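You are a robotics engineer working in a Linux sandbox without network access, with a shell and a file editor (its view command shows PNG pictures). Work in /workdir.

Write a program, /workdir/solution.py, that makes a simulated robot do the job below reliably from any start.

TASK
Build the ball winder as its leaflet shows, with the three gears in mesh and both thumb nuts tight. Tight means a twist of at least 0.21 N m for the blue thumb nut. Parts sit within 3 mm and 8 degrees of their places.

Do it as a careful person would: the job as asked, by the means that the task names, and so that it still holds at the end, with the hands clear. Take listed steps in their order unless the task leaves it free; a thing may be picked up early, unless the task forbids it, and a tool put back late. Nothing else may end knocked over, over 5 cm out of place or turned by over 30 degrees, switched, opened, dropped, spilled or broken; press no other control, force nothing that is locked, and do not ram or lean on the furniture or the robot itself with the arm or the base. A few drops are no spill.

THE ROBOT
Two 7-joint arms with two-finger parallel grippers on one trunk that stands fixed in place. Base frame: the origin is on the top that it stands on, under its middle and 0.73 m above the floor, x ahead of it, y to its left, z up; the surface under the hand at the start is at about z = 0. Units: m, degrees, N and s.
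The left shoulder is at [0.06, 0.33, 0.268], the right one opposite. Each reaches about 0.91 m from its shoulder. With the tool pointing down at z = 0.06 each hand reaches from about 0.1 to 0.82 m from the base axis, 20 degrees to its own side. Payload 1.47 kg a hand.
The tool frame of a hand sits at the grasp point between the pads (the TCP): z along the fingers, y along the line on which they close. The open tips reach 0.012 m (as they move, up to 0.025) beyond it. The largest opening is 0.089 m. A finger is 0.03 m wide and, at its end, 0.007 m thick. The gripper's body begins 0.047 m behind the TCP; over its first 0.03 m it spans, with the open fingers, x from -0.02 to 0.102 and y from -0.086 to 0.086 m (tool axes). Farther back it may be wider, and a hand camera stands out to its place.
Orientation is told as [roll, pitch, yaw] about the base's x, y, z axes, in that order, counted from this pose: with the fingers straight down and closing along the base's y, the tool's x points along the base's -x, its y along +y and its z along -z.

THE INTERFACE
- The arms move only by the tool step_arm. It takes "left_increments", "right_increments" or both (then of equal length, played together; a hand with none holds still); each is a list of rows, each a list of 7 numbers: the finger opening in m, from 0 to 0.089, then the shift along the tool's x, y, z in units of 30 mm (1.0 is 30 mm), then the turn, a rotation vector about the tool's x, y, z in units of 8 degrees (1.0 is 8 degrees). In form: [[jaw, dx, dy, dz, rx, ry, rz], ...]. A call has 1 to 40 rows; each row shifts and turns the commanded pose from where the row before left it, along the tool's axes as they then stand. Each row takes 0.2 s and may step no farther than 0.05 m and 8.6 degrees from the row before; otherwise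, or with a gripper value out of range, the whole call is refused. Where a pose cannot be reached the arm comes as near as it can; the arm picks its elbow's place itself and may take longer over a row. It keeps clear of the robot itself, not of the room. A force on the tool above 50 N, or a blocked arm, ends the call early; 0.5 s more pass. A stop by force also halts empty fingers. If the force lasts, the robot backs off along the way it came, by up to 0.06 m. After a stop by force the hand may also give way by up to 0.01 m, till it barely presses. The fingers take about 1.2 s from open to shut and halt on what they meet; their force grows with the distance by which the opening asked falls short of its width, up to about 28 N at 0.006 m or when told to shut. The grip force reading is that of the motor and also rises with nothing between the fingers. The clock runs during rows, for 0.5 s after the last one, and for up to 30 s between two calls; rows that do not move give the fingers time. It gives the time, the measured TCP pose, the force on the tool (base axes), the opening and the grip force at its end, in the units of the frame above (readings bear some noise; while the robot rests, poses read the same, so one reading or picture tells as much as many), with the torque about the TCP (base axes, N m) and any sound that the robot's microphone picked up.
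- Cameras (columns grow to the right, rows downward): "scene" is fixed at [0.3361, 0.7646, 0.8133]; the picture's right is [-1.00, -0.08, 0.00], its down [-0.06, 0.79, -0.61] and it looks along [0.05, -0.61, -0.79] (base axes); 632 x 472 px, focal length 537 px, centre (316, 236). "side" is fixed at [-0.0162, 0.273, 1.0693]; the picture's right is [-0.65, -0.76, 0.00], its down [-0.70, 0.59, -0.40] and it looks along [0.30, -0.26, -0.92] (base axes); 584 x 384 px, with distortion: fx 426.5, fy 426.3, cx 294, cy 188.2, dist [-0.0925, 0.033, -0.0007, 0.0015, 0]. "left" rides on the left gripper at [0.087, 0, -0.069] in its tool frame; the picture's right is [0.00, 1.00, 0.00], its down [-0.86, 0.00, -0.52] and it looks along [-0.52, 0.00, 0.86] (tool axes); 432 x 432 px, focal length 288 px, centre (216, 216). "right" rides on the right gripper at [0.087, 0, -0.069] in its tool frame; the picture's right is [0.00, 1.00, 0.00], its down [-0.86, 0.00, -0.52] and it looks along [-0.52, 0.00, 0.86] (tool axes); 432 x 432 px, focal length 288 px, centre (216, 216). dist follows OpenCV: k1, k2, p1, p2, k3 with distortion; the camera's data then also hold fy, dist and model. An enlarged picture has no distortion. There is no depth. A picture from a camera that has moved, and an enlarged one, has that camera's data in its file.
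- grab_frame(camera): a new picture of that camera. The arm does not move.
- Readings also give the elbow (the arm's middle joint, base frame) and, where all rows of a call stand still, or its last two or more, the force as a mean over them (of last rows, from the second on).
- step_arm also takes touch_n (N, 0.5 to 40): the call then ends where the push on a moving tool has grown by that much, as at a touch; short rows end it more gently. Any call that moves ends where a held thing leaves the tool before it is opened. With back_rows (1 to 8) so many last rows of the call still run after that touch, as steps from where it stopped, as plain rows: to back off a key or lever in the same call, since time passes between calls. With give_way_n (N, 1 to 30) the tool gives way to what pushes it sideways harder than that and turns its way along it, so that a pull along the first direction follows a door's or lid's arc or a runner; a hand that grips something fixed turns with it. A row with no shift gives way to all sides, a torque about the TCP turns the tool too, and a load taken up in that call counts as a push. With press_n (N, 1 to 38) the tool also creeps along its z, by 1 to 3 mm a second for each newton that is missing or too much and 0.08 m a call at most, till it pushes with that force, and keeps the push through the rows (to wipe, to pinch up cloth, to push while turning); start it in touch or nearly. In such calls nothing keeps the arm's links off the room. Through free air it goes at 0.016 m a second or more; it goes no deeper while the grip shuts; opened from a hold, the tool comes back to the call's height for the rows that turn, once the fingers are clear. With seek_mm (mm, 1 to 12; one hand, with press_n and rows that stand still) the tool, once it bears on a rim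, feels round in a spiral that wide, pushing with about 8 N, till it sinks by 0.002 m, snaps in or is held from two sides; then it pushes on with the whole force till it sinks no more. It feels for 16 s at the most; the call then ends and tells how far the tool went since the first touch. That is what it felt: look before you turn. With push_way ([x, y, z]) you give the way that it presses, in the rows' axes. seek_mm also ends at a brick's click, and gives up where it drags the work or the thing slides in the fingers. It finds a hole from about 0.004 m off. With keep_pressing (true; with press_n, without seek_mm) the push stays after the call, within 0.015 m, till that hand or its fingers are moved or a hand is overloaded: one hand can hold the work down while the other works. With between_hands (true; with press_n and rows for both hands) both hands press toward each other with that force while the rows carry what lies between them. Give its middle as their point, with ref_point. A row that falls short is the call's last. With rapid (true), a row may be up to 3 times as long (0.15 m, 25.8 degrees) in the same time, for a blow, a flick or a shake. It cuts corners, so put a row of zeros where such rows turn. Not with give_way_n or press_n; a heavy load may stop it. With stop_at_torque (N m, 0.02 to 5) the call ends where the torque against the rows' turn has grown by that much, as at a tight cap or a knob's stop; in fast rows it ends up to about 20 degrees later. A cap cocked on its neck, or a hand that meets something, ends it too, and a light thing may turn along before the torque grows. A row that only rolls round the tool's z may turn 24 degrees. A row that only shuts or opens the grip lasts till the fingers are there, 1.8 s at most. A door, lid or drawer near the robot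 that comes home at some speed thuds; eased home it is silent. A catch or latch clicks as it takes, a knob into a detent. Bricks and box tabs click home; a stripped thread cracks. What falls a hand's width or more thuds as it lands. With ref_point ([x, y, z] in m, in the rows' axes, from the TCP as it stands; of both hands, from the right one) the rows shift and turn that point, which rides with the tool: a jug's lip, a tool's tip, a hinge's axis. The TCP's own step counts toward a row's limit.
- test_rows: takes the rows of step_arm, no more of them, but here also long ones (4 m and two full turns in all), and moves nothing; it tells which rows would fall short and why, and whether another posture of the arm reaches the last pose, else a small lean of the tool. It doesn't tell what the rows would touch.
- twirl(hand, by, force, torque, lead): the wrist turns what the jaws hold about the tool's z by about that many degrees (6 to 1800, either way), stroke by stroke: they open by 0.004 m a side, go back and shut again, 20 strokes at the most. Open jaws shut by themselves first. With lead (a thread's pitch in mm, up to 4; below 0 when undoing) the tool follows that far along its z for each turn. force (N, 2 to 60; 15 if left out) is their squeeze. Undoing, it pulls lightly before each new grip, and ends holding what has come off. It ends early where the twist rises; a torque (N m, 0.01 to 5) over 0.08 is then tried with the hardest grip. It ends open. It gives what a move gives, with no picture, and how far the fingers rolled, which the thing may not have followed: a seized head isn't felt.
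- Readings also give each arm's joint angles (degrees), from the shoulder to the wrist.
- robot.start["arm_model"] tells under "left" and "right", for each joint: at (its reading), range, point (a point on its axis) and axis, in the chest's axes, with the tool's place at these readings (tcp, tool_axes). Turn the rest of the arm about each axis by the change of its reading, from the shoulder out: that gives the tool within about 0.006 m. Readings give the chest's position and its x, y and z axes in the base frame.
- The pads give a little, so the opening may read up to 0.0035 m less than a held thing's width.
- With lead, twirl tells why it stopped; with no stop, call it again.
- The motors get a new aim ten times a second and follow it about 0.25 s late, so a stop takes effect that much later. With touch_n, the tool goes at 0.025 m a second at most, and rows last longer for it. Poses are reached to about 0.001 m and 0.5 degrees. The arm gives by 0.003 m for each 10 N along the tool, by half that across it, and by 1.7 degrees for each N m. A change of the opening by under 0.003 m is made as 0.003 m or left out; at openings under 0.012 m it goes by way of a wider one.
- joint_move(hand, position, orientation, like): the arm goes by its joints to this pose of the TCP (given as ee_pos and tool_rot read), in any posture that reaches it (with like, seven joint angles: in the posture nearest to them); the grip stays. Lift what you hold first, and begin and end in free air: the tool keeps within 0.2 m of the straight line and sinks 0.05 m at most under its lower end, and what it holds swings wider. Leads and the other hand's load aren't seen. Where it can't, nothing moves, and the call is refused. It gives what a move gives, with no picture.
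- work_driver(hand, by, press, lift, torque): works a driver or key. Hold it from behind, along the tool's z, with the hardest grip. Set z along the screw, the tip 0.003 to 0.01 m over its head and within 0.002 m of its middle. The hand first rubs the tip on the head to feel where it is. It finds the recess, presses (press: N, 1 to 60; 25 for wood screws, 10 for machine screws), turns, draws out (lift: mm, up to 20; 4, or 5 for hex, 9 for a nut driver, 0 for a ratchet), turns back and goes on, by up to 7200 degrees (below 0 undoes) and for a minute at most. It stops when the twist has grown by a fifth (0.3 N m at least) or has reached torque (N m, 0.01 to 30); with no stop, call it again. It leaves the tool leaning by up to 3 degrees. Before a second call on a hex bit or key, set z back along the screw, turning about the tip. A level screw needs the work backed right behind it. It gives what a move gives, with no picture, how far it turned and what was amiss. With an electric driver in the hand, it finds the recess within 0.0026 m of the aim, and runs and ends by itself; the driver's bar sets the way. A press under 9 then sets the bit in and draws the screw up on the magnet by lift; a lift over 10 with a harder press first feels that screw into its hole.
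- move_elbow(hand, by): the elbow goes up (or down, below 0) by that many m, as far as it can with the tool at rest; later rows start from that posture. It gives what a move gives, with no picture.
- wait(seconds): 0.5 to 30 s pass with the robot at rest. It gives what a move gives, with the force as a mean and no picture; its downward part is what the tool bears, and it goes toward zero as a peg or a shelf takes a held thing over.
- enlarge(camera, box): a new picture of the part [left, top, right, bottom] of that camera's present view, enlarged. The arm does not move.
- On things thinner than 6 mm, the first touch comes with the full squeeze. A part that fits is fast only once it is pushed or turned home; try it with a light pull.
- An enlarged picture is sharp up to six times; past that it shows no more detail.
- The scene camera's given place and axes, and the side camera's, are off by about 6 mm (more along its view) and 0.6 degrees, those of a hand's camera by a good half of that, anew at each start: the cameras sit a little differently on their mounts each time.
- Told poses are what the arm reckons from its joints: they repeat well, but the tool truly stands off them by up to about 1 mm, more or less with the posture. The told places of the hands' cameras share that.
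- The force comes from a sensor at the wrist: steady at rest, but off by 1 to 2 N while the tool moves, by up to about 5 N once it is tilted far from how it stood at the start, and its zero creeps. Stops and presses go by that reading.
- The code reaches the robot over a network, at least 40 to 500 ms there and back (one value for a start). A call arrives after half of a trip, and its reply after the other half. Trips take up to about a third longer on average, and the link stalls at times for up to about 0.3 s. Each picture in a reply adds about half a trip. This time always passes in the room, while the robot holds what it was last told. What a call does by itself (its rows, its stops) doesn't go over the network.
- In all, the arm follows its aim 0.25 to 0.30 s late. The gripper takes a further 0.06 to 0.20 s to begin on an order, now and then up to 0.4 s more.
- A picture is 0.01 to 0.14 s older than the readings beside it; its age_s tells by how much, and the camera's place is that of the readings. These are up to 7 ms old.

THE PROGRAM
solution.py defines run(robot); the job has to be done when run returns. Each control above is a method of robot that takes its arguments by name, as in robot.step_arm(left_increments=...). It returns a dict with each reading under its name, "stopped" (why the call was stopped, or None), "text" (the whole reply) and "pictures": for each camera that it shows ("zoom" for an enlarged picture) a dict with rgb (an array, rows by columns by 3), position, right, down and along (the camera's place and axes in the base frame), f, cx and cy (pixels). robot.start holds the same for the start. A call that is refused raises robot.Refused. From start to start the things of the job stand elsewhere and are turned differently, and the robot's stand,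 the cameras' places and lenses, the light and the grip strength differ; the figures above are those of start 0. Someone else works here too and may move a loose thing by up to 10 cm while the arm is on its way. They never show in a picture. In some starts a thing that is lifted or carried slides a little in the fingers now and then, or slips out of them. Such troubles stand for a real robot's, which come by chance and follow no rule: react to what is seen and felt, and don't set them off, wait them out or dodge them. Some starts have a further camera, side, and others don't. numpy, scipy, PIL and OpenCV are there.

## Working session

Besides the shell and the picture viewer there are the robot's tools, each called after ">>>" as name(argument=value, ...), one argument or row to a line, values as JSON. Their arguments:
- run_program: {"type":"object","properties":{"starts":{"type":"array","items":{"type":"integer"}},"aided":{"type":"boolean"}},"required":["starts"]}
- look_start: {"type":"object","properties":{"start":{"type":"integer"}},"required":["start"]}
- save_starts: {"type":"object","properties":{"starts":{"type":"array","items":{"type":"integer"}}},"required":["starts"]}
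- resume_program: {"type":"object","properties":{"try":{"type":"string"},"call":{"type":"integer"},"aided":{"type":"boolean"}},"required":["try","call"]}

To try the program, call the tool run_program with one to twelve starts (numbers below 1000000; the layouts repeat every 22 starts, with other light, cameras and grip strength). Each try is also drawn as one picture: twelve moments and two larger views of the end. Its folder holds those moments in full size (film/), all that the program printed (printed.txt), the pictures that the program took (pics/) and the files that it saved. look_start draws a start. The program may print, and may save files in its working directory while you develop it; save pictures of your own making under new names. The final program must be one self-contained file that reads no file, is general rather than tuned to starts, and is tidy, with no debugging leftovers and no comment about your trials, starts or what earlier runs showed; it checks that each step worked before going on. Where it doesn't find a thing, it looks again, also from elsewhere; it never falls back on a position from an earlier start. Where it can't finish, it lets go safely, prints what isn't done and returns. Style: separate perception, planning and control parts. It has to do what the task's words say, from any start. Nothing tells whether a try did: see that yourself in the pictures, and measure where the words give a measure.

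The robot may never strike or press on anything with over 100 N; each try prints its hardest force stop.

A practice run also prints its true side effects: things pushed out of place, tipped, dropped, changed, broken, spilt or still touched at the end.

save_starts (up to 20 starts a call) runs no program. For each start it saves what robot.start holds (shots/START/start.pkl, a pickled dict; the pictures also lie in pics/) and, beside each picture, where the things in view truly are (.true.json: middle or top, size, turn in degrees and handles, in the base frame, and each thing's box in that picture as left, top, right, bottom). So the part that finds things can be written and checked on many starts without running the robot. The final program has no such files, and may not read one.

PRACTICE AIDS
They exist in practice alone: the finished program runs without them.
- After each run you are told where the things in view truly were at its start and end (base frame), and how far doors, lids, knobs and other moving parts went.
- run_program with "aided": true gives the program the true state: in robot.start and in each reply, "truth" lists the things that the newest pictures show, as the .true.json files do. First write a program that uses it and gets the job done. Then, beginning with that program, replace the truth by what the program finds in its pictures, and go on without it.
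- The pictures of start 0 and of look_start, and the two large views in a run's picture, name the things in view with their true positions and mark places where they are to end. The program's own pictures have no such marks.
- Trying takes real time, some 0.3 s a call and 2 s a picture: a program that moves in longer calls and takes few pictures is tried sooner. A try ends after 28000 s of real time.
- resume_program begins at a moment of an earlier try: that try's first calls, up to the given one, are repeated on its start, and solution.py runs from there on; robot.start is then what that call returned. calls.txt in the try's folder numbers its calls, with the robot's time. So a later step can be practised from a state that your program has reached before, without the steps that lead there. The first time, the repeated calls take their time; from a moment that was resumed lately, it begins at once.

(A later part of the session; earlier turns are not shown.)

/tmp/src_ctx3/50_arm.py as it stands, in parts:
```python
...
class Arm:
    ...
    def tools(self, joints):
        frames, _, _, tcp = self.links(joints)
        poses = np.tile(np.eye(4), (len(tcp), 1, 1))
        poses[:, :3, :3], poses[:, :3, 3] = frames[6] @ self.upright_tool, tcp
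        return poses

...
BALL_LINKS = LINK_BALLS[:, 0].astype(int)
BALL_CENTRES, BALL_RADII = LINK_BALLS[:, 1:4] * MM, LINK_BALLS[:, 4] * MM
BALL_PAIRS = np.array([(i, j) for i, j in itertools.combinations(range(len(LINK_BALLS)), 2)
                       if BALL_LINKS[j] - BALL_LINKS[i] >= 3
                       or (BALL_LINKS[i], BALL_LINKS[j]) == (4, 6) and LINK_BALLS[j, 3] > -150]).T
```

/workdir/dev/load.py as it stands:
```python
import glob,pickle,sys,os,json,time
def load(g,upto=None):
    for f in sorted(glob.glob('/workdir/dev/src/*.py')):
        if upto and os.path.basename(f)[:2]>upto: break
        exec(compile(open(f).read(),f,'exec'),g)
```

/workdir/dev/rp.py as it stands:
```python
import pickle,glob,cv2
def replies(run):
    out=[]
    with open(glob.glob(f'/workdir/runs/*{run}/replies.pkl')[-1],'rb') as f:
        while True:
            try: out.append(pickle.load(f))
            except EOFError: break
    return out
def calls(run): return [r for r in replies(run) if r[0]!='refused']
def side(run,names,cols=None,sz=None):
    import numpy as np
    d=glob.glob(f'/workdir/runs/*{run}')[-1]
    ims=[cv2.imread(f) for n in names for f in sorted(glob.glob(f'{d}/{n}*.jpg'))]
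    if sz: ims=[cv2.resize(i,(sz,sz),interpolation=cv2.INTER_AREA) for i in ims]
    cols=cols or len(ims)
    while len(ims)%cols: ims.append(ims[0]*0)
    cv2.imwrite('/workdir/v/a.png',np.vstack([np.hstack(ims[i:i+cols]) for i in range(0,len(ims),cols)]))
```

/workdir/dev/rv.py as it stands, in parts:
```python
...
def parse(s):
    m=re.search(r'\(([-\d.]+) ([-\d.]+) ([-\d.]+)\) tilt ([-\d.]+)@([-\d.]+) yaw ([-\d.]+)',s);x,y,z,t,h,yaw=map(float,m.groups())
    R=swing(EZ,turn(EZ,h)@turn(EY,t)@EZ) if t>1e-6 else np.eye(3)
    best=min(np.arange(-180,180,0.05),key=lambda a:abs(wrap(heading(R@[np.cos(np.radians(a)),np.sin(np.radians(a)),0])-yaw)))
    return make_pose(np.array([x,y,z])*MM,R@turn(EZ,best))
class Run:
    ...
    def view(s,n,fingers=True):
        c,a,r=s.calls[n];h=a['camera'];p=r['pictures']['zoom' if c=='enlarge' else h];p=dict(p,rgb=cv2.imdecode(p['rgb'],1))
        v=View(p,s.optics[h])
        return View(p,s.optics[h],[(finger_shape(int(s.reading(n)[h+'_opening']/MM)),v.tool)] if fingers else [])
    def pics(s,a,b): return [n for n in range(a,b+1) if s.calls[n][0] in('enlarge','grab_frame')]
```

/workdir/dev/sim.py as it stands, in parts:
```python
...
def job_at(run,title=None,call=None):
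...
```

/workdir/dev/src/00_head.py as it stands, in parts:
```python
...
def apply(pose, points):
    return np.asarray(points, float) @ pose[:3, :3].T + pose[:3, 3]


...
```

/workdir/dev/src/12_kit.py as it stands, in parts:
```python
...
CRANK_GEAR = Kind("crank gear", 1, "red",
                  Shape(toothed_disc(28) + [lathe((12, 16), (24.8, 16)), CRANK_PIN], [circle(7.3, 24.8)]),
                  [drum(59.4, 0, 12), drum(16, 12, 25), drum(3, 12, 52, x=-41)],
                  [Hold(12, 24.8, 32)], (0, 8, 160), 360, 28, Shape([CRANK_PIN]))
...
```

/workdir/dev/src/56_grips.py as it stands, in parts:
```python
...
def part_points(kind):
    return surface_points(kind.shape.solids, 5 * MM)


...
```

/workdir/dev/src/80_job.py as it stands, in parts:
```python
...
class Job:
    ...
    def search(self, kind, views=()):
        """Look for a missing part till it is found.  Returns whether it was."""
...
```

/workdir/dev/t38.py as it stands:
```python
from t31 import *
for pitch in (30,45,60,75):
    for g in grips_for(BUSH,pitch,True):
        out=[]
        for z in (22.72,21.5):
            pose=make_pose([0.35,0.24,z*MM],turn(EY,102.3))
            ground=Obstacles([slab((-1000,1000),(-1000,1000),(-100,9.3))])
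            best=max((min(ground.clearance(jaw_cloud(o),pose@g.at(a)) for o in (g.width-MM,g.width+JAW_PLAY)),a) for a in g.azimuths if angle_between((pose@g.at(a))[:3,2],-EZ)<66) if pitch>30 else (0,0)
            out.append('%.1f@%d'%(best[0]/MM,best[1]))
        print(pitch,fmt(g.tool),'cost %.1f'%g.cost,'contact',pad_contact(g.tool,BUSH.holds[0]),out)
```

View /workdir/v/a.png

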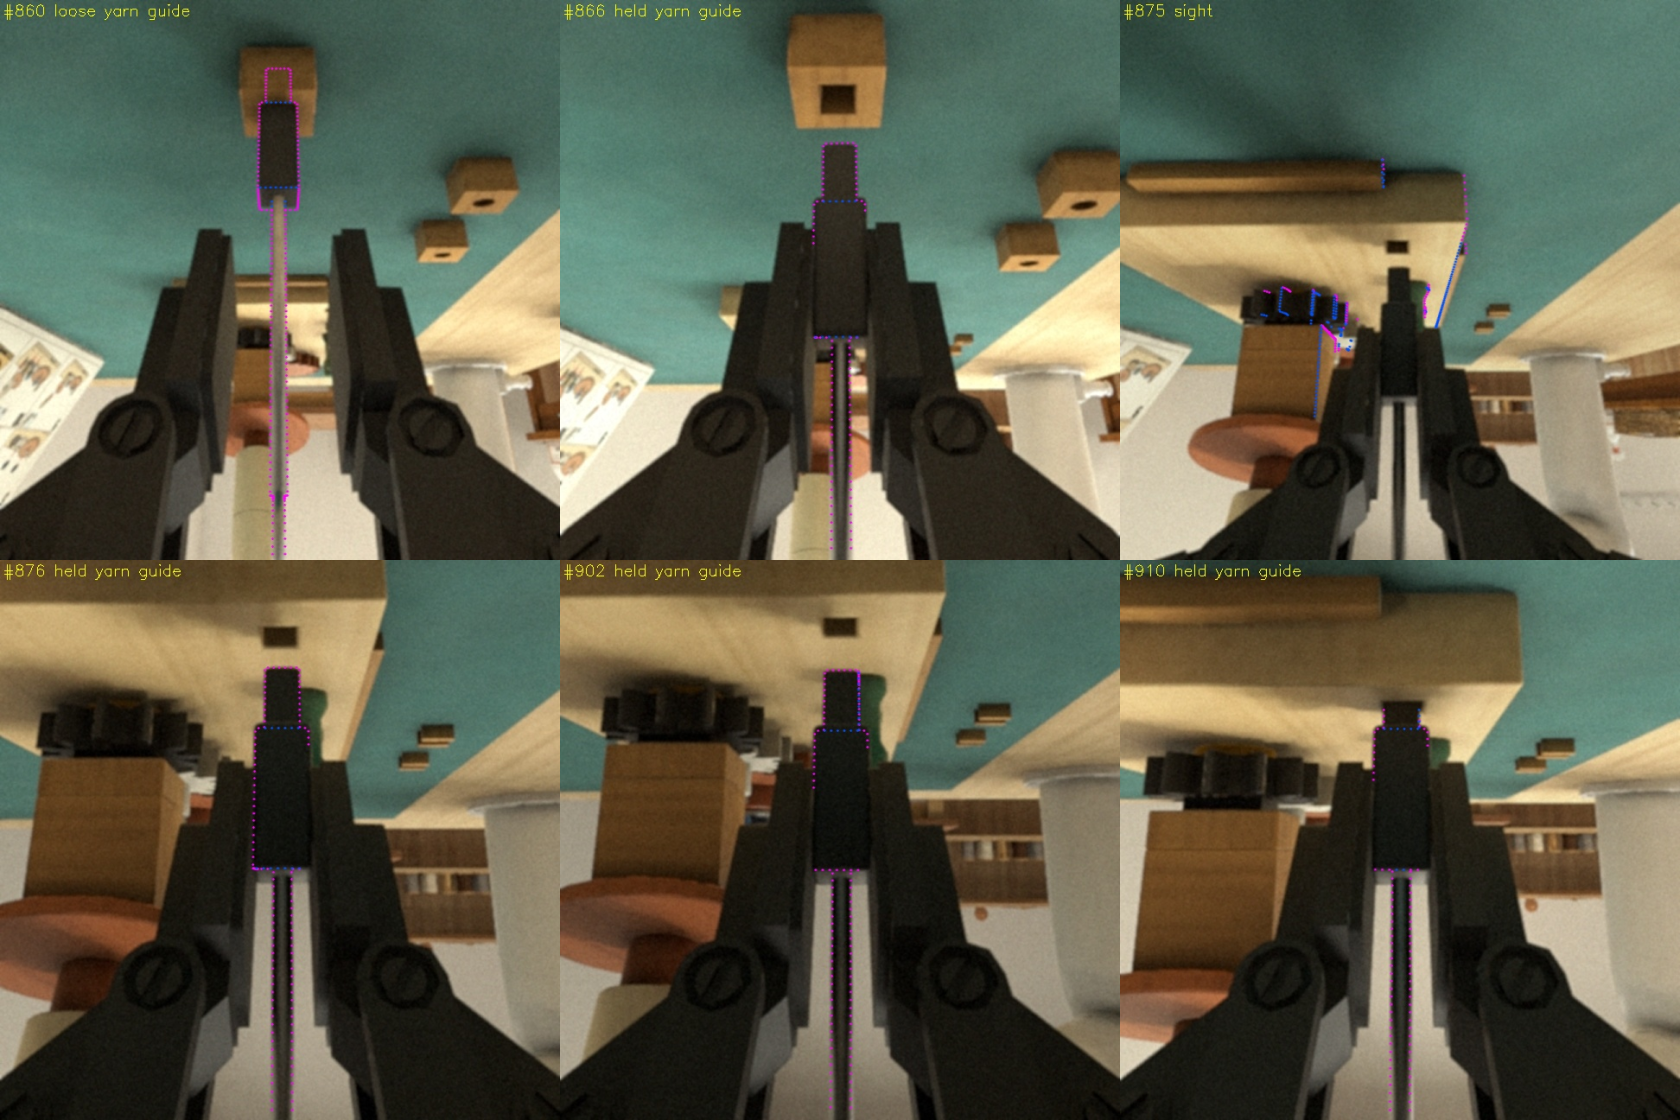

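```bash
cd /workdir/runs; for s in 027_start2 027_start14 027_start19 027_start20 026_start1 026_start13 022_start0 022_start17; do echo "## $s"; awk '/===== yarn guide/{p=1} p' $s/notes.txt | grep -E "plan|remeasure|in hand|slid|sought|seated|sight" | cut -c1-130; done; cat ../dev/rv.py
```

```text
## 027_start2
#971 plan yarn guide right direct cost 5.9 (1.12 0.00 46.00) tilt 150.00@180 yaw 180.0
#979 remeasure yarn guide 1 score 0.65 0.65 support 0.72 0.72 (335.12 -340.79 11.27) tilt 0.12@-80 yaw 88.7 -> (334.95 -340.82 11.
#982 remeasure yarn guide 2 score 0.61 0.56 support 0.74 0.77 (334.95 -340.82 11.31) tilt 0.01@-10 yaw 89.0 -> (335.01 -340.63 11.
#988 in hand yarn guide support 0.75 (0.91 -0.48 -1.09) tilt 1.78@173 yaw -0.2
#998 sight support 0.49 [0.06 -1.32 0.45] sd [0.10 0.09 0.19]
#999 in hand yarn guide support 0.75 (-0.11 0.16 -0.39) tilt 0.25@-28 yaw 0.1
#1001 slid (-1.00 -0.03 -1.82) tilt 0.32@-3 yaw 0.2 dF [-0.1  0.3 -0.4] 
#1003 in hand yarn guide support 0.66 (-0.89 0.64 -0.31) tilt 1.38@-24 yaw 0.4
#1008 seated yarn guide 1 score 0.62 support 0.78 (0.67 0.04 0.07) tilt 0.11@25 yaw -0.8
## 027_start14
#846 plan yarn guide right direct cost 5.6 (-8.41 0.00 50.00) tilt 150.00@0 yaw 180.0
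#853 remeasure yarn guide 1 score 0.54 0.54 support 0.61 0.61 (335.94 -390.15 11.28) tilt 0.14@-127 yaw 88.6 -> (335.85 -388.89 10
#856 remeasure yarn guide 2 score 0.58 0.63 support 0.65 0.70 (335.85 -388.89 10.62) tilt 0.00@179 yaw 90.2 -> (335.73 -386.59 8.7
#862 in hand yarn guide support 0.65 (-1.03 0.25 1.18) tilt 1.78@-2 yaw -0.0
#873 sight support 0.61 [0.43 -0.33 0.85] sd [0.12 0.20 0.12]
#874 in hand yarn guide support 0.83 (0.58 -0.04 -0.11) tilt 0.52@170 yaw 0.1
#876 slid (-0.65 -0.59 13.75) tilt 0.08@51 yaw -0.0 dF [0.2 0.  1.2] stopped in row 8 (
#878 sought (3.47 1.16 -1.37) tilt 0.49@-157 yaw 0.0 dF [0.1 0.7 0.8] 
#880 in hand yarn guide support 0.79 (-0.14 -0.11 -0.05) tilt 0.21@21 yaw 0.6
#885 seated yarn guide 1 score 0.65 support 0.78 (1.15 -0.04 0.19) tilt 0.45@-174 yaw 0.4
## 027_start19
#881 plan yarn guide right direct cost 5.7 (-8.41 0.00 50.00) tilt 150.00@0 yaw 180.0
#889 remeasure yarn guide 1 score 0.57 0.57 support 0.59 0.59 (334.69 -339.48 11.40) tilt 0.08@-88 yaw 90.4 -> (334.48 -338.90 11.
#892 remeasure yarn guide 2 score 0.60 0.63 support 0.65 0.70 (334.48 -338.90 11.30) tilt 0.00@2 yaw 90.5 -> (334.57 -338.33 11.25
#898 in hand yarn guide support 0.73 (0.18 -0.33 -0.50) tilt 1.25@6 yaw -0.2
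#909 sight support 0.54 [-0.56 -0.14 -0.18] sd [0.12 0.21 0.13]
#910 in hand yarn guide support 0.84 (0.49 0.06 -0.13) tilt 0.18@-84 yaw -0.5
#912 slid (1.33 -0.30 -0.36) tilt 0.45@171 yaw 0.1 dF [1.2 3.6 3.9] 
#914 in hand yarn guide support 0.85 (0.89 0.18 0.06) tilt 0.74@-167 yaw -0.2
#919 seated yarn guide 1 score 0.65 support 0.76 (-0.16 0.58 -0.19) tilt 0.11@-50 yaw 1.1
## 027_start20
#819 plan yarn guide left direct cost 2.2 (8.41 0.00 46.00) tilt 150.00@180 yaw 180.0
#827 remeasure yarn guide 1 score 0.62 0.62 support 0.75 0.75 (335.83 -289.69 11.28) tilt 0.18@-159 yaw 89.1 -> (336.12 -289.09 10
#830 remeasure yarn guide 2 score 0.60 0.57 support 0.77 0.78 (336.12 -289.09 10.90) tilt 0.00@-23 yaw 89.8 -> (336.02 -289.09 10.
#836 in hand yarn guide support 0.76 (-1.84 -0.05 -1.79) tilt 1.23@7 yaw -0.2
#844 sight support 0.60 [1.54 1.38 0.09] sd [0.11 0.11 0.22]
#845 in hand yarn guide support 0.76 (-0.41 0.28 -1.16) tilt 0.63@-157 yaw 0.1
#847 slid (-0.56 0.19 -0.32) tilt 0.19@-67 yaw -0.0 dF [-0.9  1.8  4.7] 
#849 in hand yarn guide support 0.81 (0.30 -0.02 -0.13) tilt 0.25@177 yaw -0.0
#854 seated yarn guide 1 score 0.57 support 0.78 (-1.35 1.23 -0.15) tilt 0.23@-22 yaw -0.5
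## 026_start1
#811 plan yarn guide right direct cost 6.6 (-0.00 -1.18 54.11) tilt 150.00@90 yaw -90.0
#818 remeasure yarn guide 1 score 0.56 0.56 support 0.60 0.60 (335.68 -390.70 11.33) tilt 0.14@-100 yaw 90.4 -> (334.53 -391.03 11
#821 remeasure yarn guide 2 score 0.48 0.40 support 0.53 0.47 (334.53 -391.03 11.52) tilt 0.00@97 yaw 90.2 -> (334.37 -390.99 11.3
#827 in hand yarn guide support 0.72 (-0.09 2.26 -0.93) tilt 0.10@93 yaw -0.1
#839 sight support 0.43 [0.22 -0.44 0.26] sd [0.20 0.11 0.13]
#840 in hand yarn guide support 0.82 (-0.05 0.03 -0.24) tilt 1.96@86 yaw -0.1
#842 slid (-0.26 0.04 13.83) tilt 0.16@125 yaw -0.1 dF [ 0.1 -0.6  0.9] stopped in row 8 (
#844 sought (-0.44 3.50 -0.86) tilt 0.97@-85 yaw -0.0 dF [ 0.2 -0.3  0.7] 
#846 in hand yarn guide support 0.83 (0.06 0.22 0.04) tilt 0.25@105 yaw 0.1
#851 seated yarn guide 1 score 0.61 support 0.76 (0.18 -0.53 0.15) tilt 0.50@79 yaw 0.8
## 026_start13
#793 plan yarn guide right direct cost 6.1 (1.12 0.00 46.00) tilt 150.00@180 yaw 180.0
#801 remeasure yarn guide 1 score 0.63 0.63 support 0.74 0.74 (335.08 -340.17 11.29) tilt 0.10@151 yaw 84.9 -> (334.79 -340.13 9.4
#804 remeasure yarn guide 2 score 0.61 0.59 support 0.76 0.76 (334.79 -340.13 9.47) tilt 0.00@13 yaw 89.5 -> (334.80 -339.83 9.57)
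#810 in hand yarn guide support 0.86 (0.74 0.28 -0.06) tilt 1.30@-176 yaw 0.1
#819 sight support 0.60 [1.33 -0.49 -0.67] sd [0.11 0.09 0.18]
#820 in hand yarn guide support 0.75 (0.04 0.44 -0.69) tilt 0.23@-59 yaw 0.1
#822 slid (-0.72 -0.04 -2.34) tilt 0.04@30 yaw -0.0 dF [ 0.5  0.1 -0.1] 
#824 in hand yarn guide support 0.80 (0.27 -0.47 0.19) tilt 0.57@156 yaw -0.2
#829 seated yarn guide 1 score 0.62 support 0.78 (0.15 0.86 -0.21) tilt 0.08@44 yaw -1.0
## 022_start0
#875 plan yarn guide right direct cost 5.9 (1.10 0.00 45.97) tilt 150.00@180 yaw 180.0
#883 remeasure yarn guide 1 score 0.61 0.61 support 0.63 0.62 (335.05 -339.70 11.36) tilt 0.10@-116 yaw 89.2 -> (334.55 -339.74 11
#886 remeasure yarn guide 2 score 0.56 0.53 support 0.63 0.68 (334.55 -339.74 11.57) tilt 0.00@10 yaw 89.8 -> (334.45 -339.44 11.7
#892 in hand yarn guide support 0.72 (-0.09 -0.21 -1.00) tilt 0.57@177 yaw -0.3
#901 sight support 0.71 [-0.03 -0.15 -0.20] sd [0.09 0.08 0.14]
#902 in hand yarn guide support 0.73 (0.35 -0.07 -0.57) tilt 0.74@-179 yaw -0.2
#904 slid (-0.36 0.54 -0.08) tilt 0.17@-28 yaw -0.1 dF [ 0.1 -0.3  0.8] stopped in row 15 
#906 in hand yarn guide support 0.71 (0.13 -0.10 0.05) tilt 0.27@171 yaw -0.1
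#911 seated yarn guide 1 score 0.00 support 0.77 (-0.12 -0.01 2.58) tilt 0.08@54 yaw -0.4
#917 seated yarn guide 2 score 0.00 support 0.74 (-0.22 0.18 1.01) tilt 0.13@33 yaw -0.5
#923 seated yarn guide 3 score 0.68 support 0.75 (-0.32 0.03 0.71) tilt 0.14@26 yaw -0.4
## 022_start17
#814 plan yarn guide right direct cost 5.7 (-8.39 0.00 49.97) tilt 150.00@-0 yaw -0.0
#822 remeasure yarn guide 1 score 0.61 0.61 support 0.66 0.66 (335.03 -439.86 11.32) tilt 0.05@48 yaw 89.8 -> (335.04 -439.49 11.5
#825 remeasure yarn guide 2 score 0.63 0.63 support 0.76 0.82 (335.04 -439.49 11.56) tilt 0.00@-129 yaw 89.4 -> (335.71 -439.47 12
#831 in hand yarn guide support 0.79 (-0.22 0.24 -0.29) tilt 0.28@-125 yaw -0.2
#843 sight support 0.61 [0.23 -0.12 0.58] sd [0.10 0.08 0.18]
#844 in hand yarn guide support 0.75 (0.38 -0.20 -0.43) tilt 0.27@89 yaw 0.2
#846 slid (0.49 0.12 13.60) tilt 0.12@-39 yaw -0.1 dF [-0.3 -0.4 -0.1] stopped in row 8 (
#848 sought (0.62 -0.05 0.27) tilt 0.30@1 yaw -0.8 dF [-0.7 -2.4  2.1] 
#850 in hand yarn guide support 0.73 (1.10 -0.11 0.20) tilt 1.27@174 yaw -0.0
#855 seated yarn guide 1 score 0.00 support 0.77 (0.38 -0.37 3.30) tilt 0.10@-131 yaw -1.0
#861 seated yarn guide 2 score 0.00 support 0.78 (0.27 -0.63 1.19) tilt 0.16@-150 yaw -1.0
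#867 seated yarn guide 3 score 0.74 support 0.80 (0.33 -0.68 0.79) tilt 0.10@-167 yaw -1.0
# rebuild the Views of a run from replies.pkl
from load import *; load(globals()); exec(open('/workdir/dev/dbg.py').read())
import rp,re
np.set_printoptions(precision=2,suppress=True,linewidth=170)
def parse(s):
    m=re.search(r'\(([-\d.]+) ([-\d.]+) ([-\d.]+)\) tilt ([-\d.]+)@([-\d.]+) yaw ([-\d.]+)',s);x,y,z,t,h,yaw=map(float,m.groups())
    R=swing(EZ,turn(EZ,h)@turn(EY,t)@EZ) if t>1e-6 else np.eye(3)
    best=min(np.arange(-180,180,0.05),key=lambda a:abs(wrap(heading(R@[np.cos(np.radians(a)),np.sin(np.radians(a)),0])-yaw)))
    return make_pose(np.array([x,y,z])*MM,R@turn(EZ,best))
class Run:
    def __init__(s,run):
        s.dir=glob.glob(f'/workdir/runs/*{run}')[-1]; s.calls=rp.calls(run); s.notes=open(s.dir+'/notes.txt').read().splitlines()
        s.optics={}
        if os.path.exists(s.dir+'/optics.pkl'):
            for h,(m,g,b) in pickle.load(open(s.dir+'/optics.pkl','rb')).items(): s.optics[h]=Optics(m,g,b)
        else:
          for l in s.notes:
            if ' calibrated ' in l:
                h=l.split()[2];a,b=re.findall(r'\([^)]*\) tilt \S+ yaw \S+',l);s.optics[h]=Optics(parse(b),np.ones(3),parse(a))
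    def reading(s,n):
        while 'left_ee_pos' not in s.calls[n][2]: n-=1
        return s.calls[n][2]
    def view(s,n,fingers=True):
        c,a,r=s.calls[n];h=a['camera'];p=r['pictures']['zoom' if c=='enlarge' else h];p=dict(p,rgb=cv2.imdecode(p['rgb'],1))
        v=View(p,s.optics[h])
        return View(p,s.optics[h],[(finger_shape(int(s.reading(n)[h+'_opening']/MM)),v.tool)] if fingers else [])
    def pics(s,a,b): return [n for n in range(a,b+1) if s.calls[n][0] in('enlarge','grab_frame')]
```

```bash
cd /workdir/dev; grep -h -i -A12 "yarn guide" ../shots/6/pics/*scene*.true.json | tr -d ' \n' | head -c 600; echo; cat > t39.py <<'E'
from rv import *
R=Run('027_start6')
ims=[]
for n in (731,734,738,860,876,926):
    n=R.pics(n-1,n+1)[-1] if R.calls[n][0]!='enlarge' else n
    v=R.view(n);print(n,v.rgb.shape,v.f,v.eye)
    ims.append(cv2.resize(v.rgb[...,::-1],(640,640),interpolation=cv2.INTER_CUBIC))
cv2.imwrite('/workdir/v/a.png',np.vstack([np.hstack(ims[:3]),np.hstack(ims[3:])]))
E
python3 t39.py
```

```text
{"time_s":0.0,"things":[{"name":"flangedbrassbush","centre":[0.358,0.36,0.024],"size":[0.026,0.025,0.03],"yaw":129.0,"tilt":0,"foot_top_z":[0.009,0.039],"box":[335,383,349,400]},{"name":"flangedbrassbush","centre":[0.529,0.293,0.024],"size":[0.026,0.025,0.03],"yaw":113.0,"tilt":0,"foot_top_z":[0.009,0.039],"box":[236,384,250,400]},{"name":"flangedbrassbush","centre":[0.448,0.288,0.024],"size":[0.026,0.025,0.03],"yaw":-109.0,"tilt":0,"foot_top_z":[0.009,0.039],"box":[276,366,290,383]},{"name":"largecrankgear","centre":[0.35,0.26,0.035],"size":[0.119,0.119,0.052],"yaw":-90.0,"tilt":0,"foot_top_z
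731 (432, 432, 3) 592.2 [ 0.34 -0.53  0.2 ]
735 (432, 432, 3) 581.1 [ 0.44 -0.39  0.26]
738 (432, 432, 3) 624.9 [ 0.42 -0.25  0.23]
860 (432, 432, 3) 409.1 [ 0.33 -0.53  0.12]
876 (432, 432, 3) 444.1 [ 0.29 -0.27  0.09]
926 (432, 432, 3) 444.1 [ 0.36 -0.37  0.18]
```

View /workdir/v/a.png

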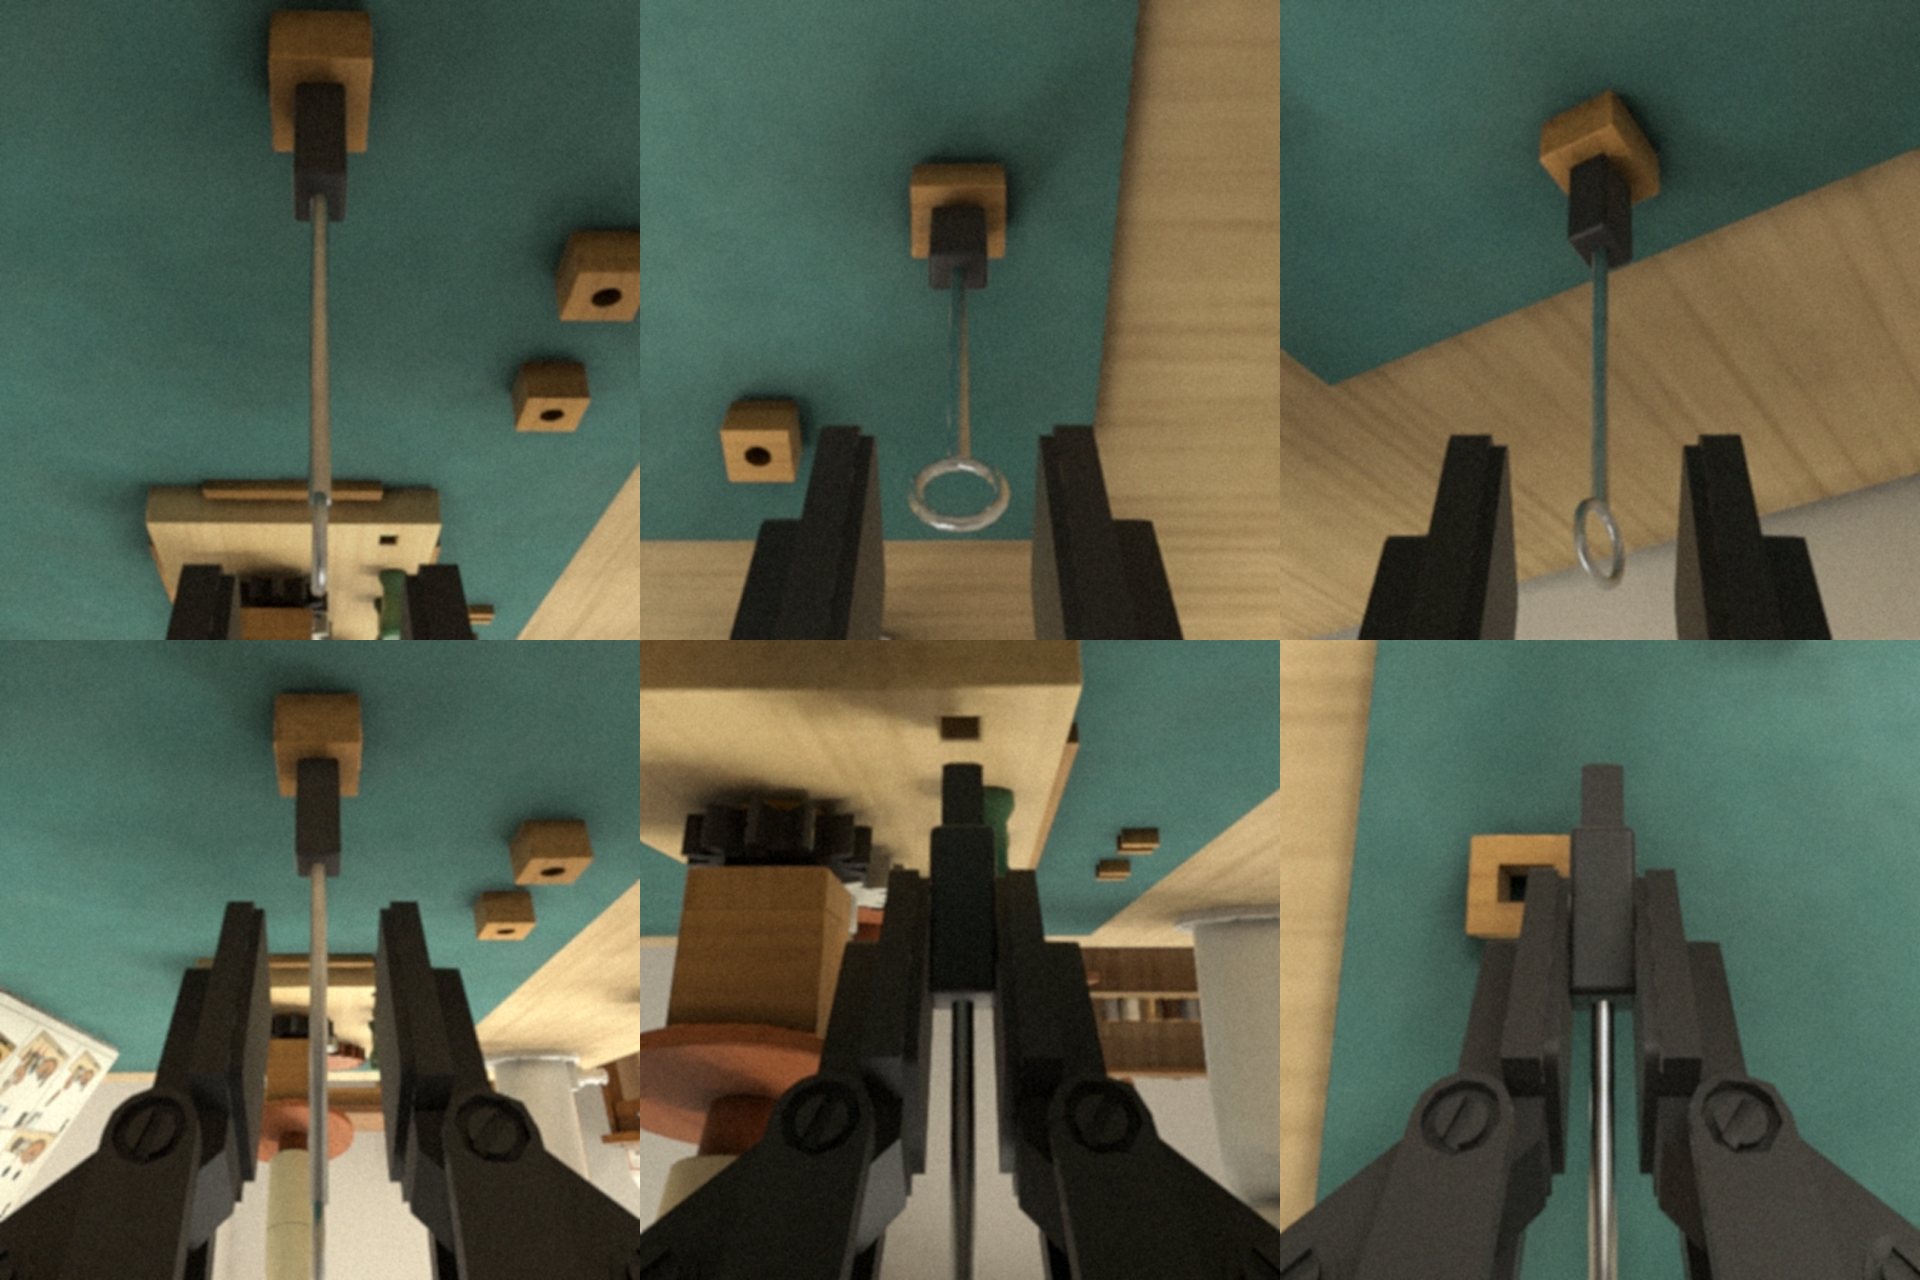

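```bash
cd /workdir/dev; python3 - <<'E'
import json
t=json.load(open(__import__('glob').glob('/workdir/shots/6/pics/*scene*.true.json')[0]))
print([x for x in t['things'] if 'guide' in x['name']])
E
cd ../runs; cat 02[267]_*/notes.txt | grep "in hand" | python3 -c "
import sys,re
for l in sys.stdin:
    m=re.search(r'in hand (.*) support ([\d.]+) \((\S+) (\S+) (\S+)\) tilt ([\d.]+)@(\S+) yaw (\S+)',l)
    x,y,z,t,yaw=[float(m[i]) for i in (3,4,5,6,8)]
    if max(abs(x),abs(y),abs(z))>2.5 or t>4 or abs(yaw)>4 or float(m[2])<0.55: print(l.strip())
"; cat 02[267]_*/notes.txt | grep -c "in hand"
```

```text
[{'name': 'wire yarn guide', 'centre': [0.335, -0.39, 0.08], 'size': [0.019, 0.012, 0.138], 'yaw': -90.0, 'tilt': 0, 'foot_top_z': [0.011, 0.149], 'box': [225, 79, 235, 120]}]
#330 in hand crank gear support 0.76 (0.33 -1.51 -2.97) tilt 2.81@104 yaw -2.9
#834 in hand tension post support 0.00 (0.00 0.00 0.00) tilt 0.00@64 yaw 0.0
#870 in hand tension post support 0.00 (0.00 -0.00 -0.00) tilt 0.00@-30 yaw 0.0
#171 in hand brass bush support 0.77 (0.11 0.34 -0.98) tilt 4.90@-115 yaw -0.1
#704 in hand thumb nut support 0.58 (-2.81 9.39 11.64) tilt 28.09@-73 yaw 1.9
#765 in hand tension post support 0.00 (0.00 0.00 0.00) tilt 0.00@32 yaw 0.0
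#140 in hand brass bush support 0.79 (-0.34 0.93 -1.82) tilt 4.35@-119 yaw -0.1
#147 in hand brass bush support 0.79 (0.25 -0.31 0.95) tilt 4.25@60 yaw -0.1
#427 in hand thumb nut support 0.73 (-0.05 -0.10 4.01) tilt 0.87@54 yaw -0.0
#611 in hand spool head support 0.64 (0.34 -0.27 -4.93) tilt 0.75@172 yaw 0.5
#649 in hand spool head support 0.82 (0.35 0.03 -2.76) tilt 2.23@-1 yaw 0.1
#765 in hand tension post support 0.00 (0.00 0.00 -0.00) tilt 0.00@25 yaw 0.0
#797 in hand tension post support 0.54 (0.10 0.01 -0.31) tilt 0.18@-17 yaw 0.0
#747 in hand tension post support 0.00 (0.00 0.00 -0.00) tilt 0.00@29 yaw 0.0
#502 in hand crank gear support 0.81 (1.09 0.23 1.81) tilt 0.93@-167 yaw 11.5
#640 in hand crank gear support 0.86 (0.55 3.02 -7.60) tilt 4.42@-95 yaw 0.0
#701 in hand crank gear support 0.79 (1.71 0.28 0.80) tilt 5.26@-170 yaw 0.3
#723 in hand crank gear support 0.80 (0.30 -0.16 -3.91) tilt 0.62@141 yaw -0.2
#731 in hand crank gear support 0.78 (4.38 -0.08 1.40) tilt 12.38@179 yaw 0.1
#801 in hand crank gear support 0.79 (1.77 -0.01 0.42) tilt 5.90@-179 yaw 0.1
#899 in hand crank gear support 0.80 (-0.77 -2.72 -3.70) tilt 3.58@74 yaw 0.5
#907 in hand crank gear support 0.75 (0.98 1.52 3.95) tilt 3.13@-139 yaw 0.5
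#245 in hand crank gear support 0.75 (-0.81 0.40 -0.64) tilt 0.22@-24 yaw 17.1
#256 in hand crank gear support 0.35 (4.60 -5.35 -1.67) tilt 22.01@130 yaw 3.6
#259 in hand crank gear support 0.34 (4.21 -5.65 -2.14) tilt 21.93@129 yaw 2.2
#265 in hand crank gear support 0.32 (4.56 -5.55 -1.97) tilt 21.67@129 yaw 1.7
#302 in hand crank gear support 0.82 (-0.69 0.02 -0.62) tilt 0.10@-46 yaw -12.8
#443 in hand washer support 0.60 (-1.91 -1.95 3.97) tilt 7.09@26 yaw -0.1
#490 in hand washer support 0.83 (0.33 0.18 0.34) tilt 5.07@-151 yaw -0.1
#153 in hand brass bush support 0.78 (-0.16 0.47 -1.10) tilt 4.96@-117 yaw -0.1
#349 in hand crank gear support 0.81 (0.34 -0.03 -5.62) tilt 0.62@-180 yaw -0.0
#390 in hand idler gear support 0.69 (-0.03 -0.15 -3.28) tilt 0.52@42 yaw 0.7
#794 in hand tension post support 0.63 (0.32 0.86 -2.82) tilt 0.93@-152 yaw -0.2
#811 in hand tension post support 0.00 (0.00 0.00 -0.00) tilt 0.00@-66 yaw -0.0
#819 in hand tension post support 0.70 (4.45 -0.28 2.72) tilt 6.35@174 yaw -0.0
#827 in hand tension post support 0.00 (0.00 0.00 -0.00) tilt 0.00@-151 yaw -0.0
#834 in hand tension post support 0.69 (7.39 -1.57 2.81) tilt 9.75@169 yaw -0.2
#770 in hand tension post support 0.00 (0.00 -0.00 0.00) tilt 0.00@-77 yaw -0.0
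#260 in hand crank gear support 0.79 (0.15 0.03 0.35) tilt 0.27@-154 yaw 5.8
#140 in hand brass bush support 0.79 (-0.26 1.02 -1.87) tilt 4.45@-119 yaw -0.1
#866 in hand yarn guide support 0.64 (3.80 -0.04 -3.07) tilt 9.95@0 yaw 1.4
#876 in hand yarn guide support 0.76 (1.57 0.07 -2.94) tilt 1.16@-13 yaw -0.1
#926 in hand yarn guide support 0.67 (-4.39 0.07 0.36) tilt 16.91@-3 yaw 0.1
#144 in hand brass bush support 0.73 (0.25 -0.36 -1.18) tilt 4.93@45 yaw -0.1
#246 in hand crank gear support 0.75 (-1.45 0.60 -0.78) tilt 0.21@-26 yaw 17.0
#256 in hand crank gear support 0.32 (-1.70 -0.04 2.70) tilt 5.90@134 yaw 0.4
#293 in hand crank gear support 0.82 (-0.68 -0.31 -0.91) tilt 0.13@-50 yaw -12.9
#307 in hand crank gear support 0.68 (-0.40 -0.13 0.92) tilt 0.17@-137 yaw 4.4
747
```

```bash
cd /workdir/dev; cat > t40.py <<'E'
from sim import *
job,step=job_at('027_start9','crank gear')
R=rv.Run('027_start9');h=job.hands['left']
for n in (247,248,249):
    c,a,r=R.calls[n];print(n,c,np.round(r['left_joint angles']),a.get('like') and np.round(a['like']),a.get('position'))
q=np.array(R.calls[249][2]['left_joint angles'])
ih=rv.parse('(25.81 -0.14 34.52) tilt 135.10@180 yaw -39.4')
pts=apply(h.arm.tools(q)[0]@ih,part_points(CRANK_GEAR))
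balls=h.arm.balls(q)[0]
d=np.linalg.norm(pts[:,None]-balls,axis=2).min(0)-BALL_RADII
print(np.round(d*1000)[BALL_LINKS<5], BALL_LINKS[BALL_LINKS<5])
i,j=BALL_PAIRS
print((np.linalg.norm(balls[i]-balls[j],axis=1)-BALL_RADII[i]-BALL_RADII[j]).min())
E
python3 t40.py; python3 -c "
import rp; rp.side('027_start9',['o0246','o0293','o0307'],3,560)"; cp ../v/a.png ../v/b.png;  python3 -c "
import rp,glob,re
for l in open(glob.glob('/workdir/runs/027_start19/notes.txt')[0]):
    if 'post' in l and 'in hand' in l: print(l.strip())
"
```

```text
247 step_arm [-127.  -76.   63.  142.   46.  138.  -20.] None None
248 joint_move [-130.  -57.   45.  113.   30.  154.  -12.] [-131.  -58.   45.  113.   29.  155.  -14.] [0.2656436011589789, 0.36057439344874326, 0.4035308924588207]
249 joint_move [-111.  -56.   38.  112.   27.  153.  -13.] [-76. -55.  28. 115.  12. 150. -18.] [0.1595784081310621, 0.27046732572766174, 0.4401233552192529]
[115.  78.  37.   2.  59.  69.  73.  99. 143. 142. 149. 110. 112. 129. 166. 206. 231.] [0 1 1 1 1 2 2 2 3 3 3 3 3 4 4 4 4]
0.0345373351042717
#794 in hand tension post support 0.60 (0.42 -0.43 -0.51) tilt 0.57@133 yaw -0.0
#803 in hand tension post support 0.74 (-0.81 0.05 0.04) tilt 0.94@-8 yaw 0.0
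#811 in hand tension post support 0.00 (0.00 0.00 -0.00) tilt 0.00@-66 yaw -0.0
#819 in hand tension post support 0.70 (4.45 -0.28 2.72) tilt 6.35@174 yaw -0.0
#827 in hand tension post support 0.00 (0.00 0.00 -0.00) tilt 0.00@-151 yaw -0.0
#834 in hand tension post support 0.69 (7.39 -1.57 2.81) tilt 9.75@169 yaw -0.2
#838 in hand tension post support 0.66 (0.29 0.02 0.11) tilt 0.41@-164 yaw -0.1
#858 in hand tension post support 0.68 (1.20 1.00 -0.34) tilt 1.75@-149 yaw 0.3
#868 in hand tension post support 0.70 (0.48 0.30 -0.09) tilt 0.49@169 yaw 0.3
#872 in hand tension post support 0.71 (0.06 0.26 0.04) tilt 0.27@-52 yaw -0.2
```

View /workdir/v/b.png

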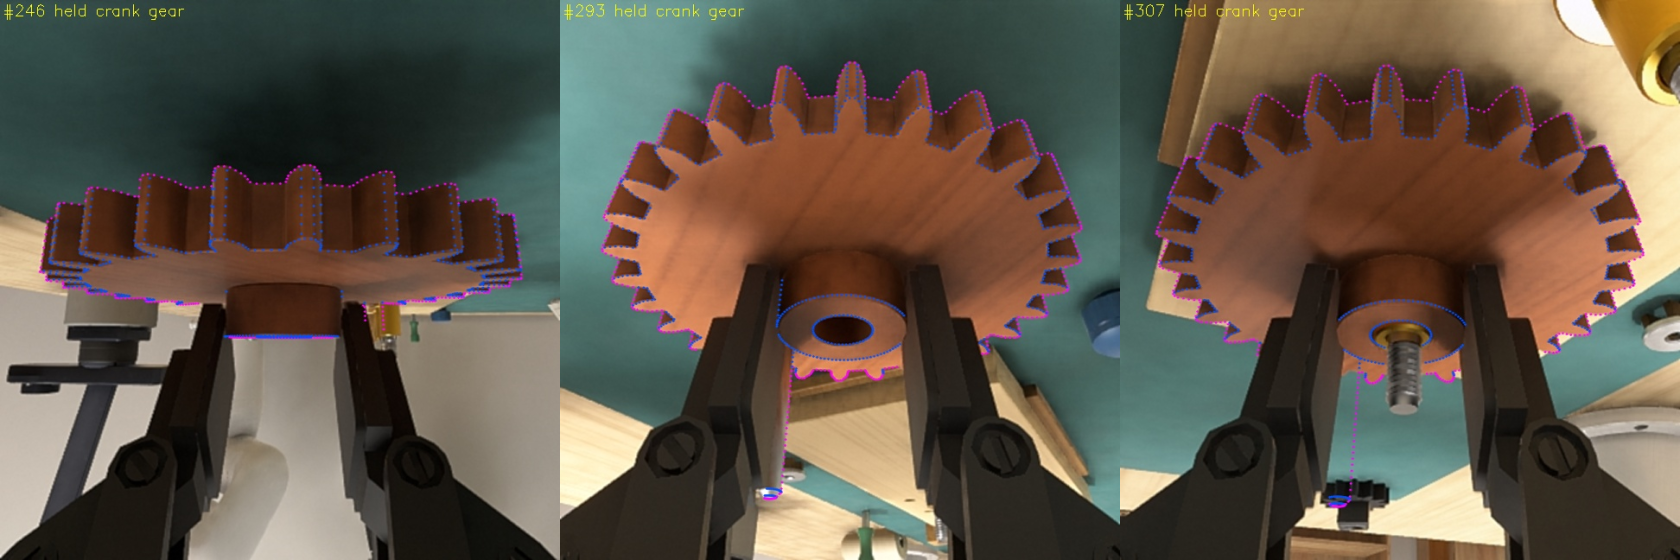

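```bash
cd /workdir/dev; sed -i 's/for pitch in (30,45,60,75)/for pitch in (-45,-52,-60)/; s/ if pitch>30 else (0,0)//' t38.py; python3 t38.py | grep -v "\['-[0-9][0-9]\|\['-[3-9]"; awk '/===== inner tension/{p=1} /===== outer/{p=0} p' ../runs/027_start19/notes.txt | cut -c1-170; python3 -c "
import rp; rp.side('027_start19',['o0794','o0803','o0811','o0819'],4,450)"
```

```text
-45 (-20.43 0.00 31.42) tilt 135.00@0 yaw 180.00 cost 1.8 contact 12.5 ['-0.3@0', '-1.5@0']
-45 (-20.43 0.00 33.42) tilt 135.00@0 yaw 180.00 cost 2.0 contact 10.5 ['-0.7@0', '-1.9@0']
-45 (-22.56 0.00 31.42) tilt 135.00@0 yaw 180.00 cost 2.2 contact 10.0 ['1.8@0', '0.6@0']
-45 (-22.56 0.00 33.42) tilt 135.00@0 yaw 180.00 cost 2.5 contact 8.5 ['1.4@0', '0.2@0']
-45 (-23.97 0.00 31.42) tilt 135.00@0 yaw 180.00 cost 2.9 contact 7.0 ['3.2@0', '2.0@0']
-45 (-23.97 0.00 33.42) tilt 135.00@0 yaw 180.00 cost 2.9 contact 7.0 ['2.8@0', '1.6@0']
#775 ===== inner tension post
#775 plan inner tension post left direct cost 4.1 (0.00 0.00 66.45) tilt 180.00@0 yaw 180.0
#785 remeasure tension post 1 score 0.76 0.76 support 0.68 0.68 (278.68 -162.90 9.24) tilt 0.06@140 yaw 0.0 -> (278.93 -162.66 9.54) tilt 0.00@121 yaw 0.0 OK
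#788 remeasure tension post 2 score 0.75 0.75 support 0.66 0.65 (278.93 -162.66 9.54) tilt 0.00@121 yaw 0.0 -> (279.03 -162.59 9.59) tilt 0.00@166 yaw 0.0 OK
#791 gripped tension post True opening 16.0 of 16.0 (0.19 -0.20 66.81) tilt 179.86@134 yaw -179.9 F [ 0.7 -0.5  0. ]
#794 in hand tension post support 0.60 (0.42 -0.43 -0.51) tilt 0.57@133 yaw -0.0
#796 POSTURE [ 77.   6. -11. 106.  -6.  66. -63.] [ 67.   6.  -1. 106.  -7.  66. -62.]
#797 POSTURE [ 94.  -1. -29. 112.  -9.  65. -13.] [ 66.  -1.  -1. 112.  -8.  65. -14.]
#802 sight support 0.65 [-1.23 0.35 0.59] sd [0.04 0.09 0.08]
#803 in hand tension post support 0.74 (-0.81 0.05 0.04) tilt 0.94@-8 yaw 0.0
#804 lined up (-0.42 -0.07 17.99) tilt 0.33@-16 yaw -0.1 F [ 0.2 -0.4 -0.2]
#805 slid (-0.32 0.66 13.99) tilt 0.23@-23 yaw 0.0 dF [-0.2  0.7  1.1] stopped in row 7 (
#806    pressed (291.80 -42.40 94.00) tilt 179.29@-120 yaw 15.4 [ 0.5 -0.7  6.5] None
#807    eased (291.60 -42.30 94.10) tilt 179.29@-120 yaw 15.4 [0.5 0.1 0.4] None
#807 sought (-0.04 1.35 11.99) tilt 0.22@-59 yaw 0.4 dF [0.3 0.5 0.6] 
#808    pressed (295.60 -44.20 93.00) tilt 179.19@-104 yaw 15.6 [ 1.1  3.9 19.3] None
#809    eased (295.80 -44.10 93.10) tilt 179.22@-114 yaw 15.6 [0.  0.  0.8] None
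#809 pushed (-3.64 4.29 10.98) tilt 0.31@-68 yaw 0.6 dF [-0.2  0.4  1. ] 
#811 in hand tension post support 0.00 (0.00 0.00 -0.00) tilt 0.00@-66 yaw -0.0
#811    left (-3.73 4.39 10.98) tilt 0.36@-53 yaw 0.6
#818 sight support 0.70 [-1.09 0.06 0.66] sd [0.04 0.09 0.08]
#819 in hand tension post support 0.70 (4.45 -0.28 2.72) tilt 6.35@174 yaw -0.0
#820 lined up (-0.06 -0.10 17.73) tilt 0.16@-55 yaw -0.1 F [ 0.2 -0.2 -0.5]
#821 slid (-0.22 0.39 13.92) tilt 0.14@-93 yaw -0.1 dF [ 0.5 -0.7  1.5] stopped in row 6 (
#822    pressed (291.00 -41.50 91.20) tilt 174.27@2 yaw 14.1 [-1.9  0.7  9.3] None
#823    eased (291.20 -41.60 91.30) tilt 174.29@3 yaw 14.1 [-0.2 -0.2  0.9] None
#823 sought (-2.21 0.68 11.72) tilt 0.17@-129 yaw -1.0 dF [-0.4  0.   1.4] 
#824    pressed (294.50 -43.80 90.20) tilt 173.70@4 yaw 14.2 [ 2.   4.4 19.3] None
#825    eased (294.50 -43.90 90.40) tilt 173.72@5 yaw 14.1 [0.1 0.  0.7] None
#825 pushed (-5.49 3.64 10.84) tilt 0.49@-5 yaw -0.9 dF [-0.1  0.2  1.2] 
#827 in hand tension post support 0.00 (0.00 0.00 -0.00) tilt 0.00@-151 yaw -0.0
#827    left (-5.56 3.87 10.84) tilt 0.51@-16 yaw -0.9
#833 sight support 0.50 [-1.10 0.18 0.61] sd [0.04 0.07 0.10]
#834 in hand tension post support 0.69 (7.39 -1.57 2.81) tilt 9.75@169 yaw -0.2
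#835 lined up (-0.27 0.86 18.12) tilt 0.14@-113 yaw 0.1 F [ 1.  -0.2  0.6]
#836 slid (-0.42 1.58 -1.17) tilt 0.14@-71 yaw 0.0 dF [-0.2  0.5  3.6] 
#838 in hand tension post support 0.66 (0.29 0.02 0.11) tilt 0.41@-164 yaw -0.1
#838    left (-0.13 1.60 -1.06) tilt 0.43@-146 yaw -0.0
#843 seated tension post 1 score 0.66 support 0.87 (0.14 0.41 -0.05) tilt 0.42@4 yaw -0.0
```

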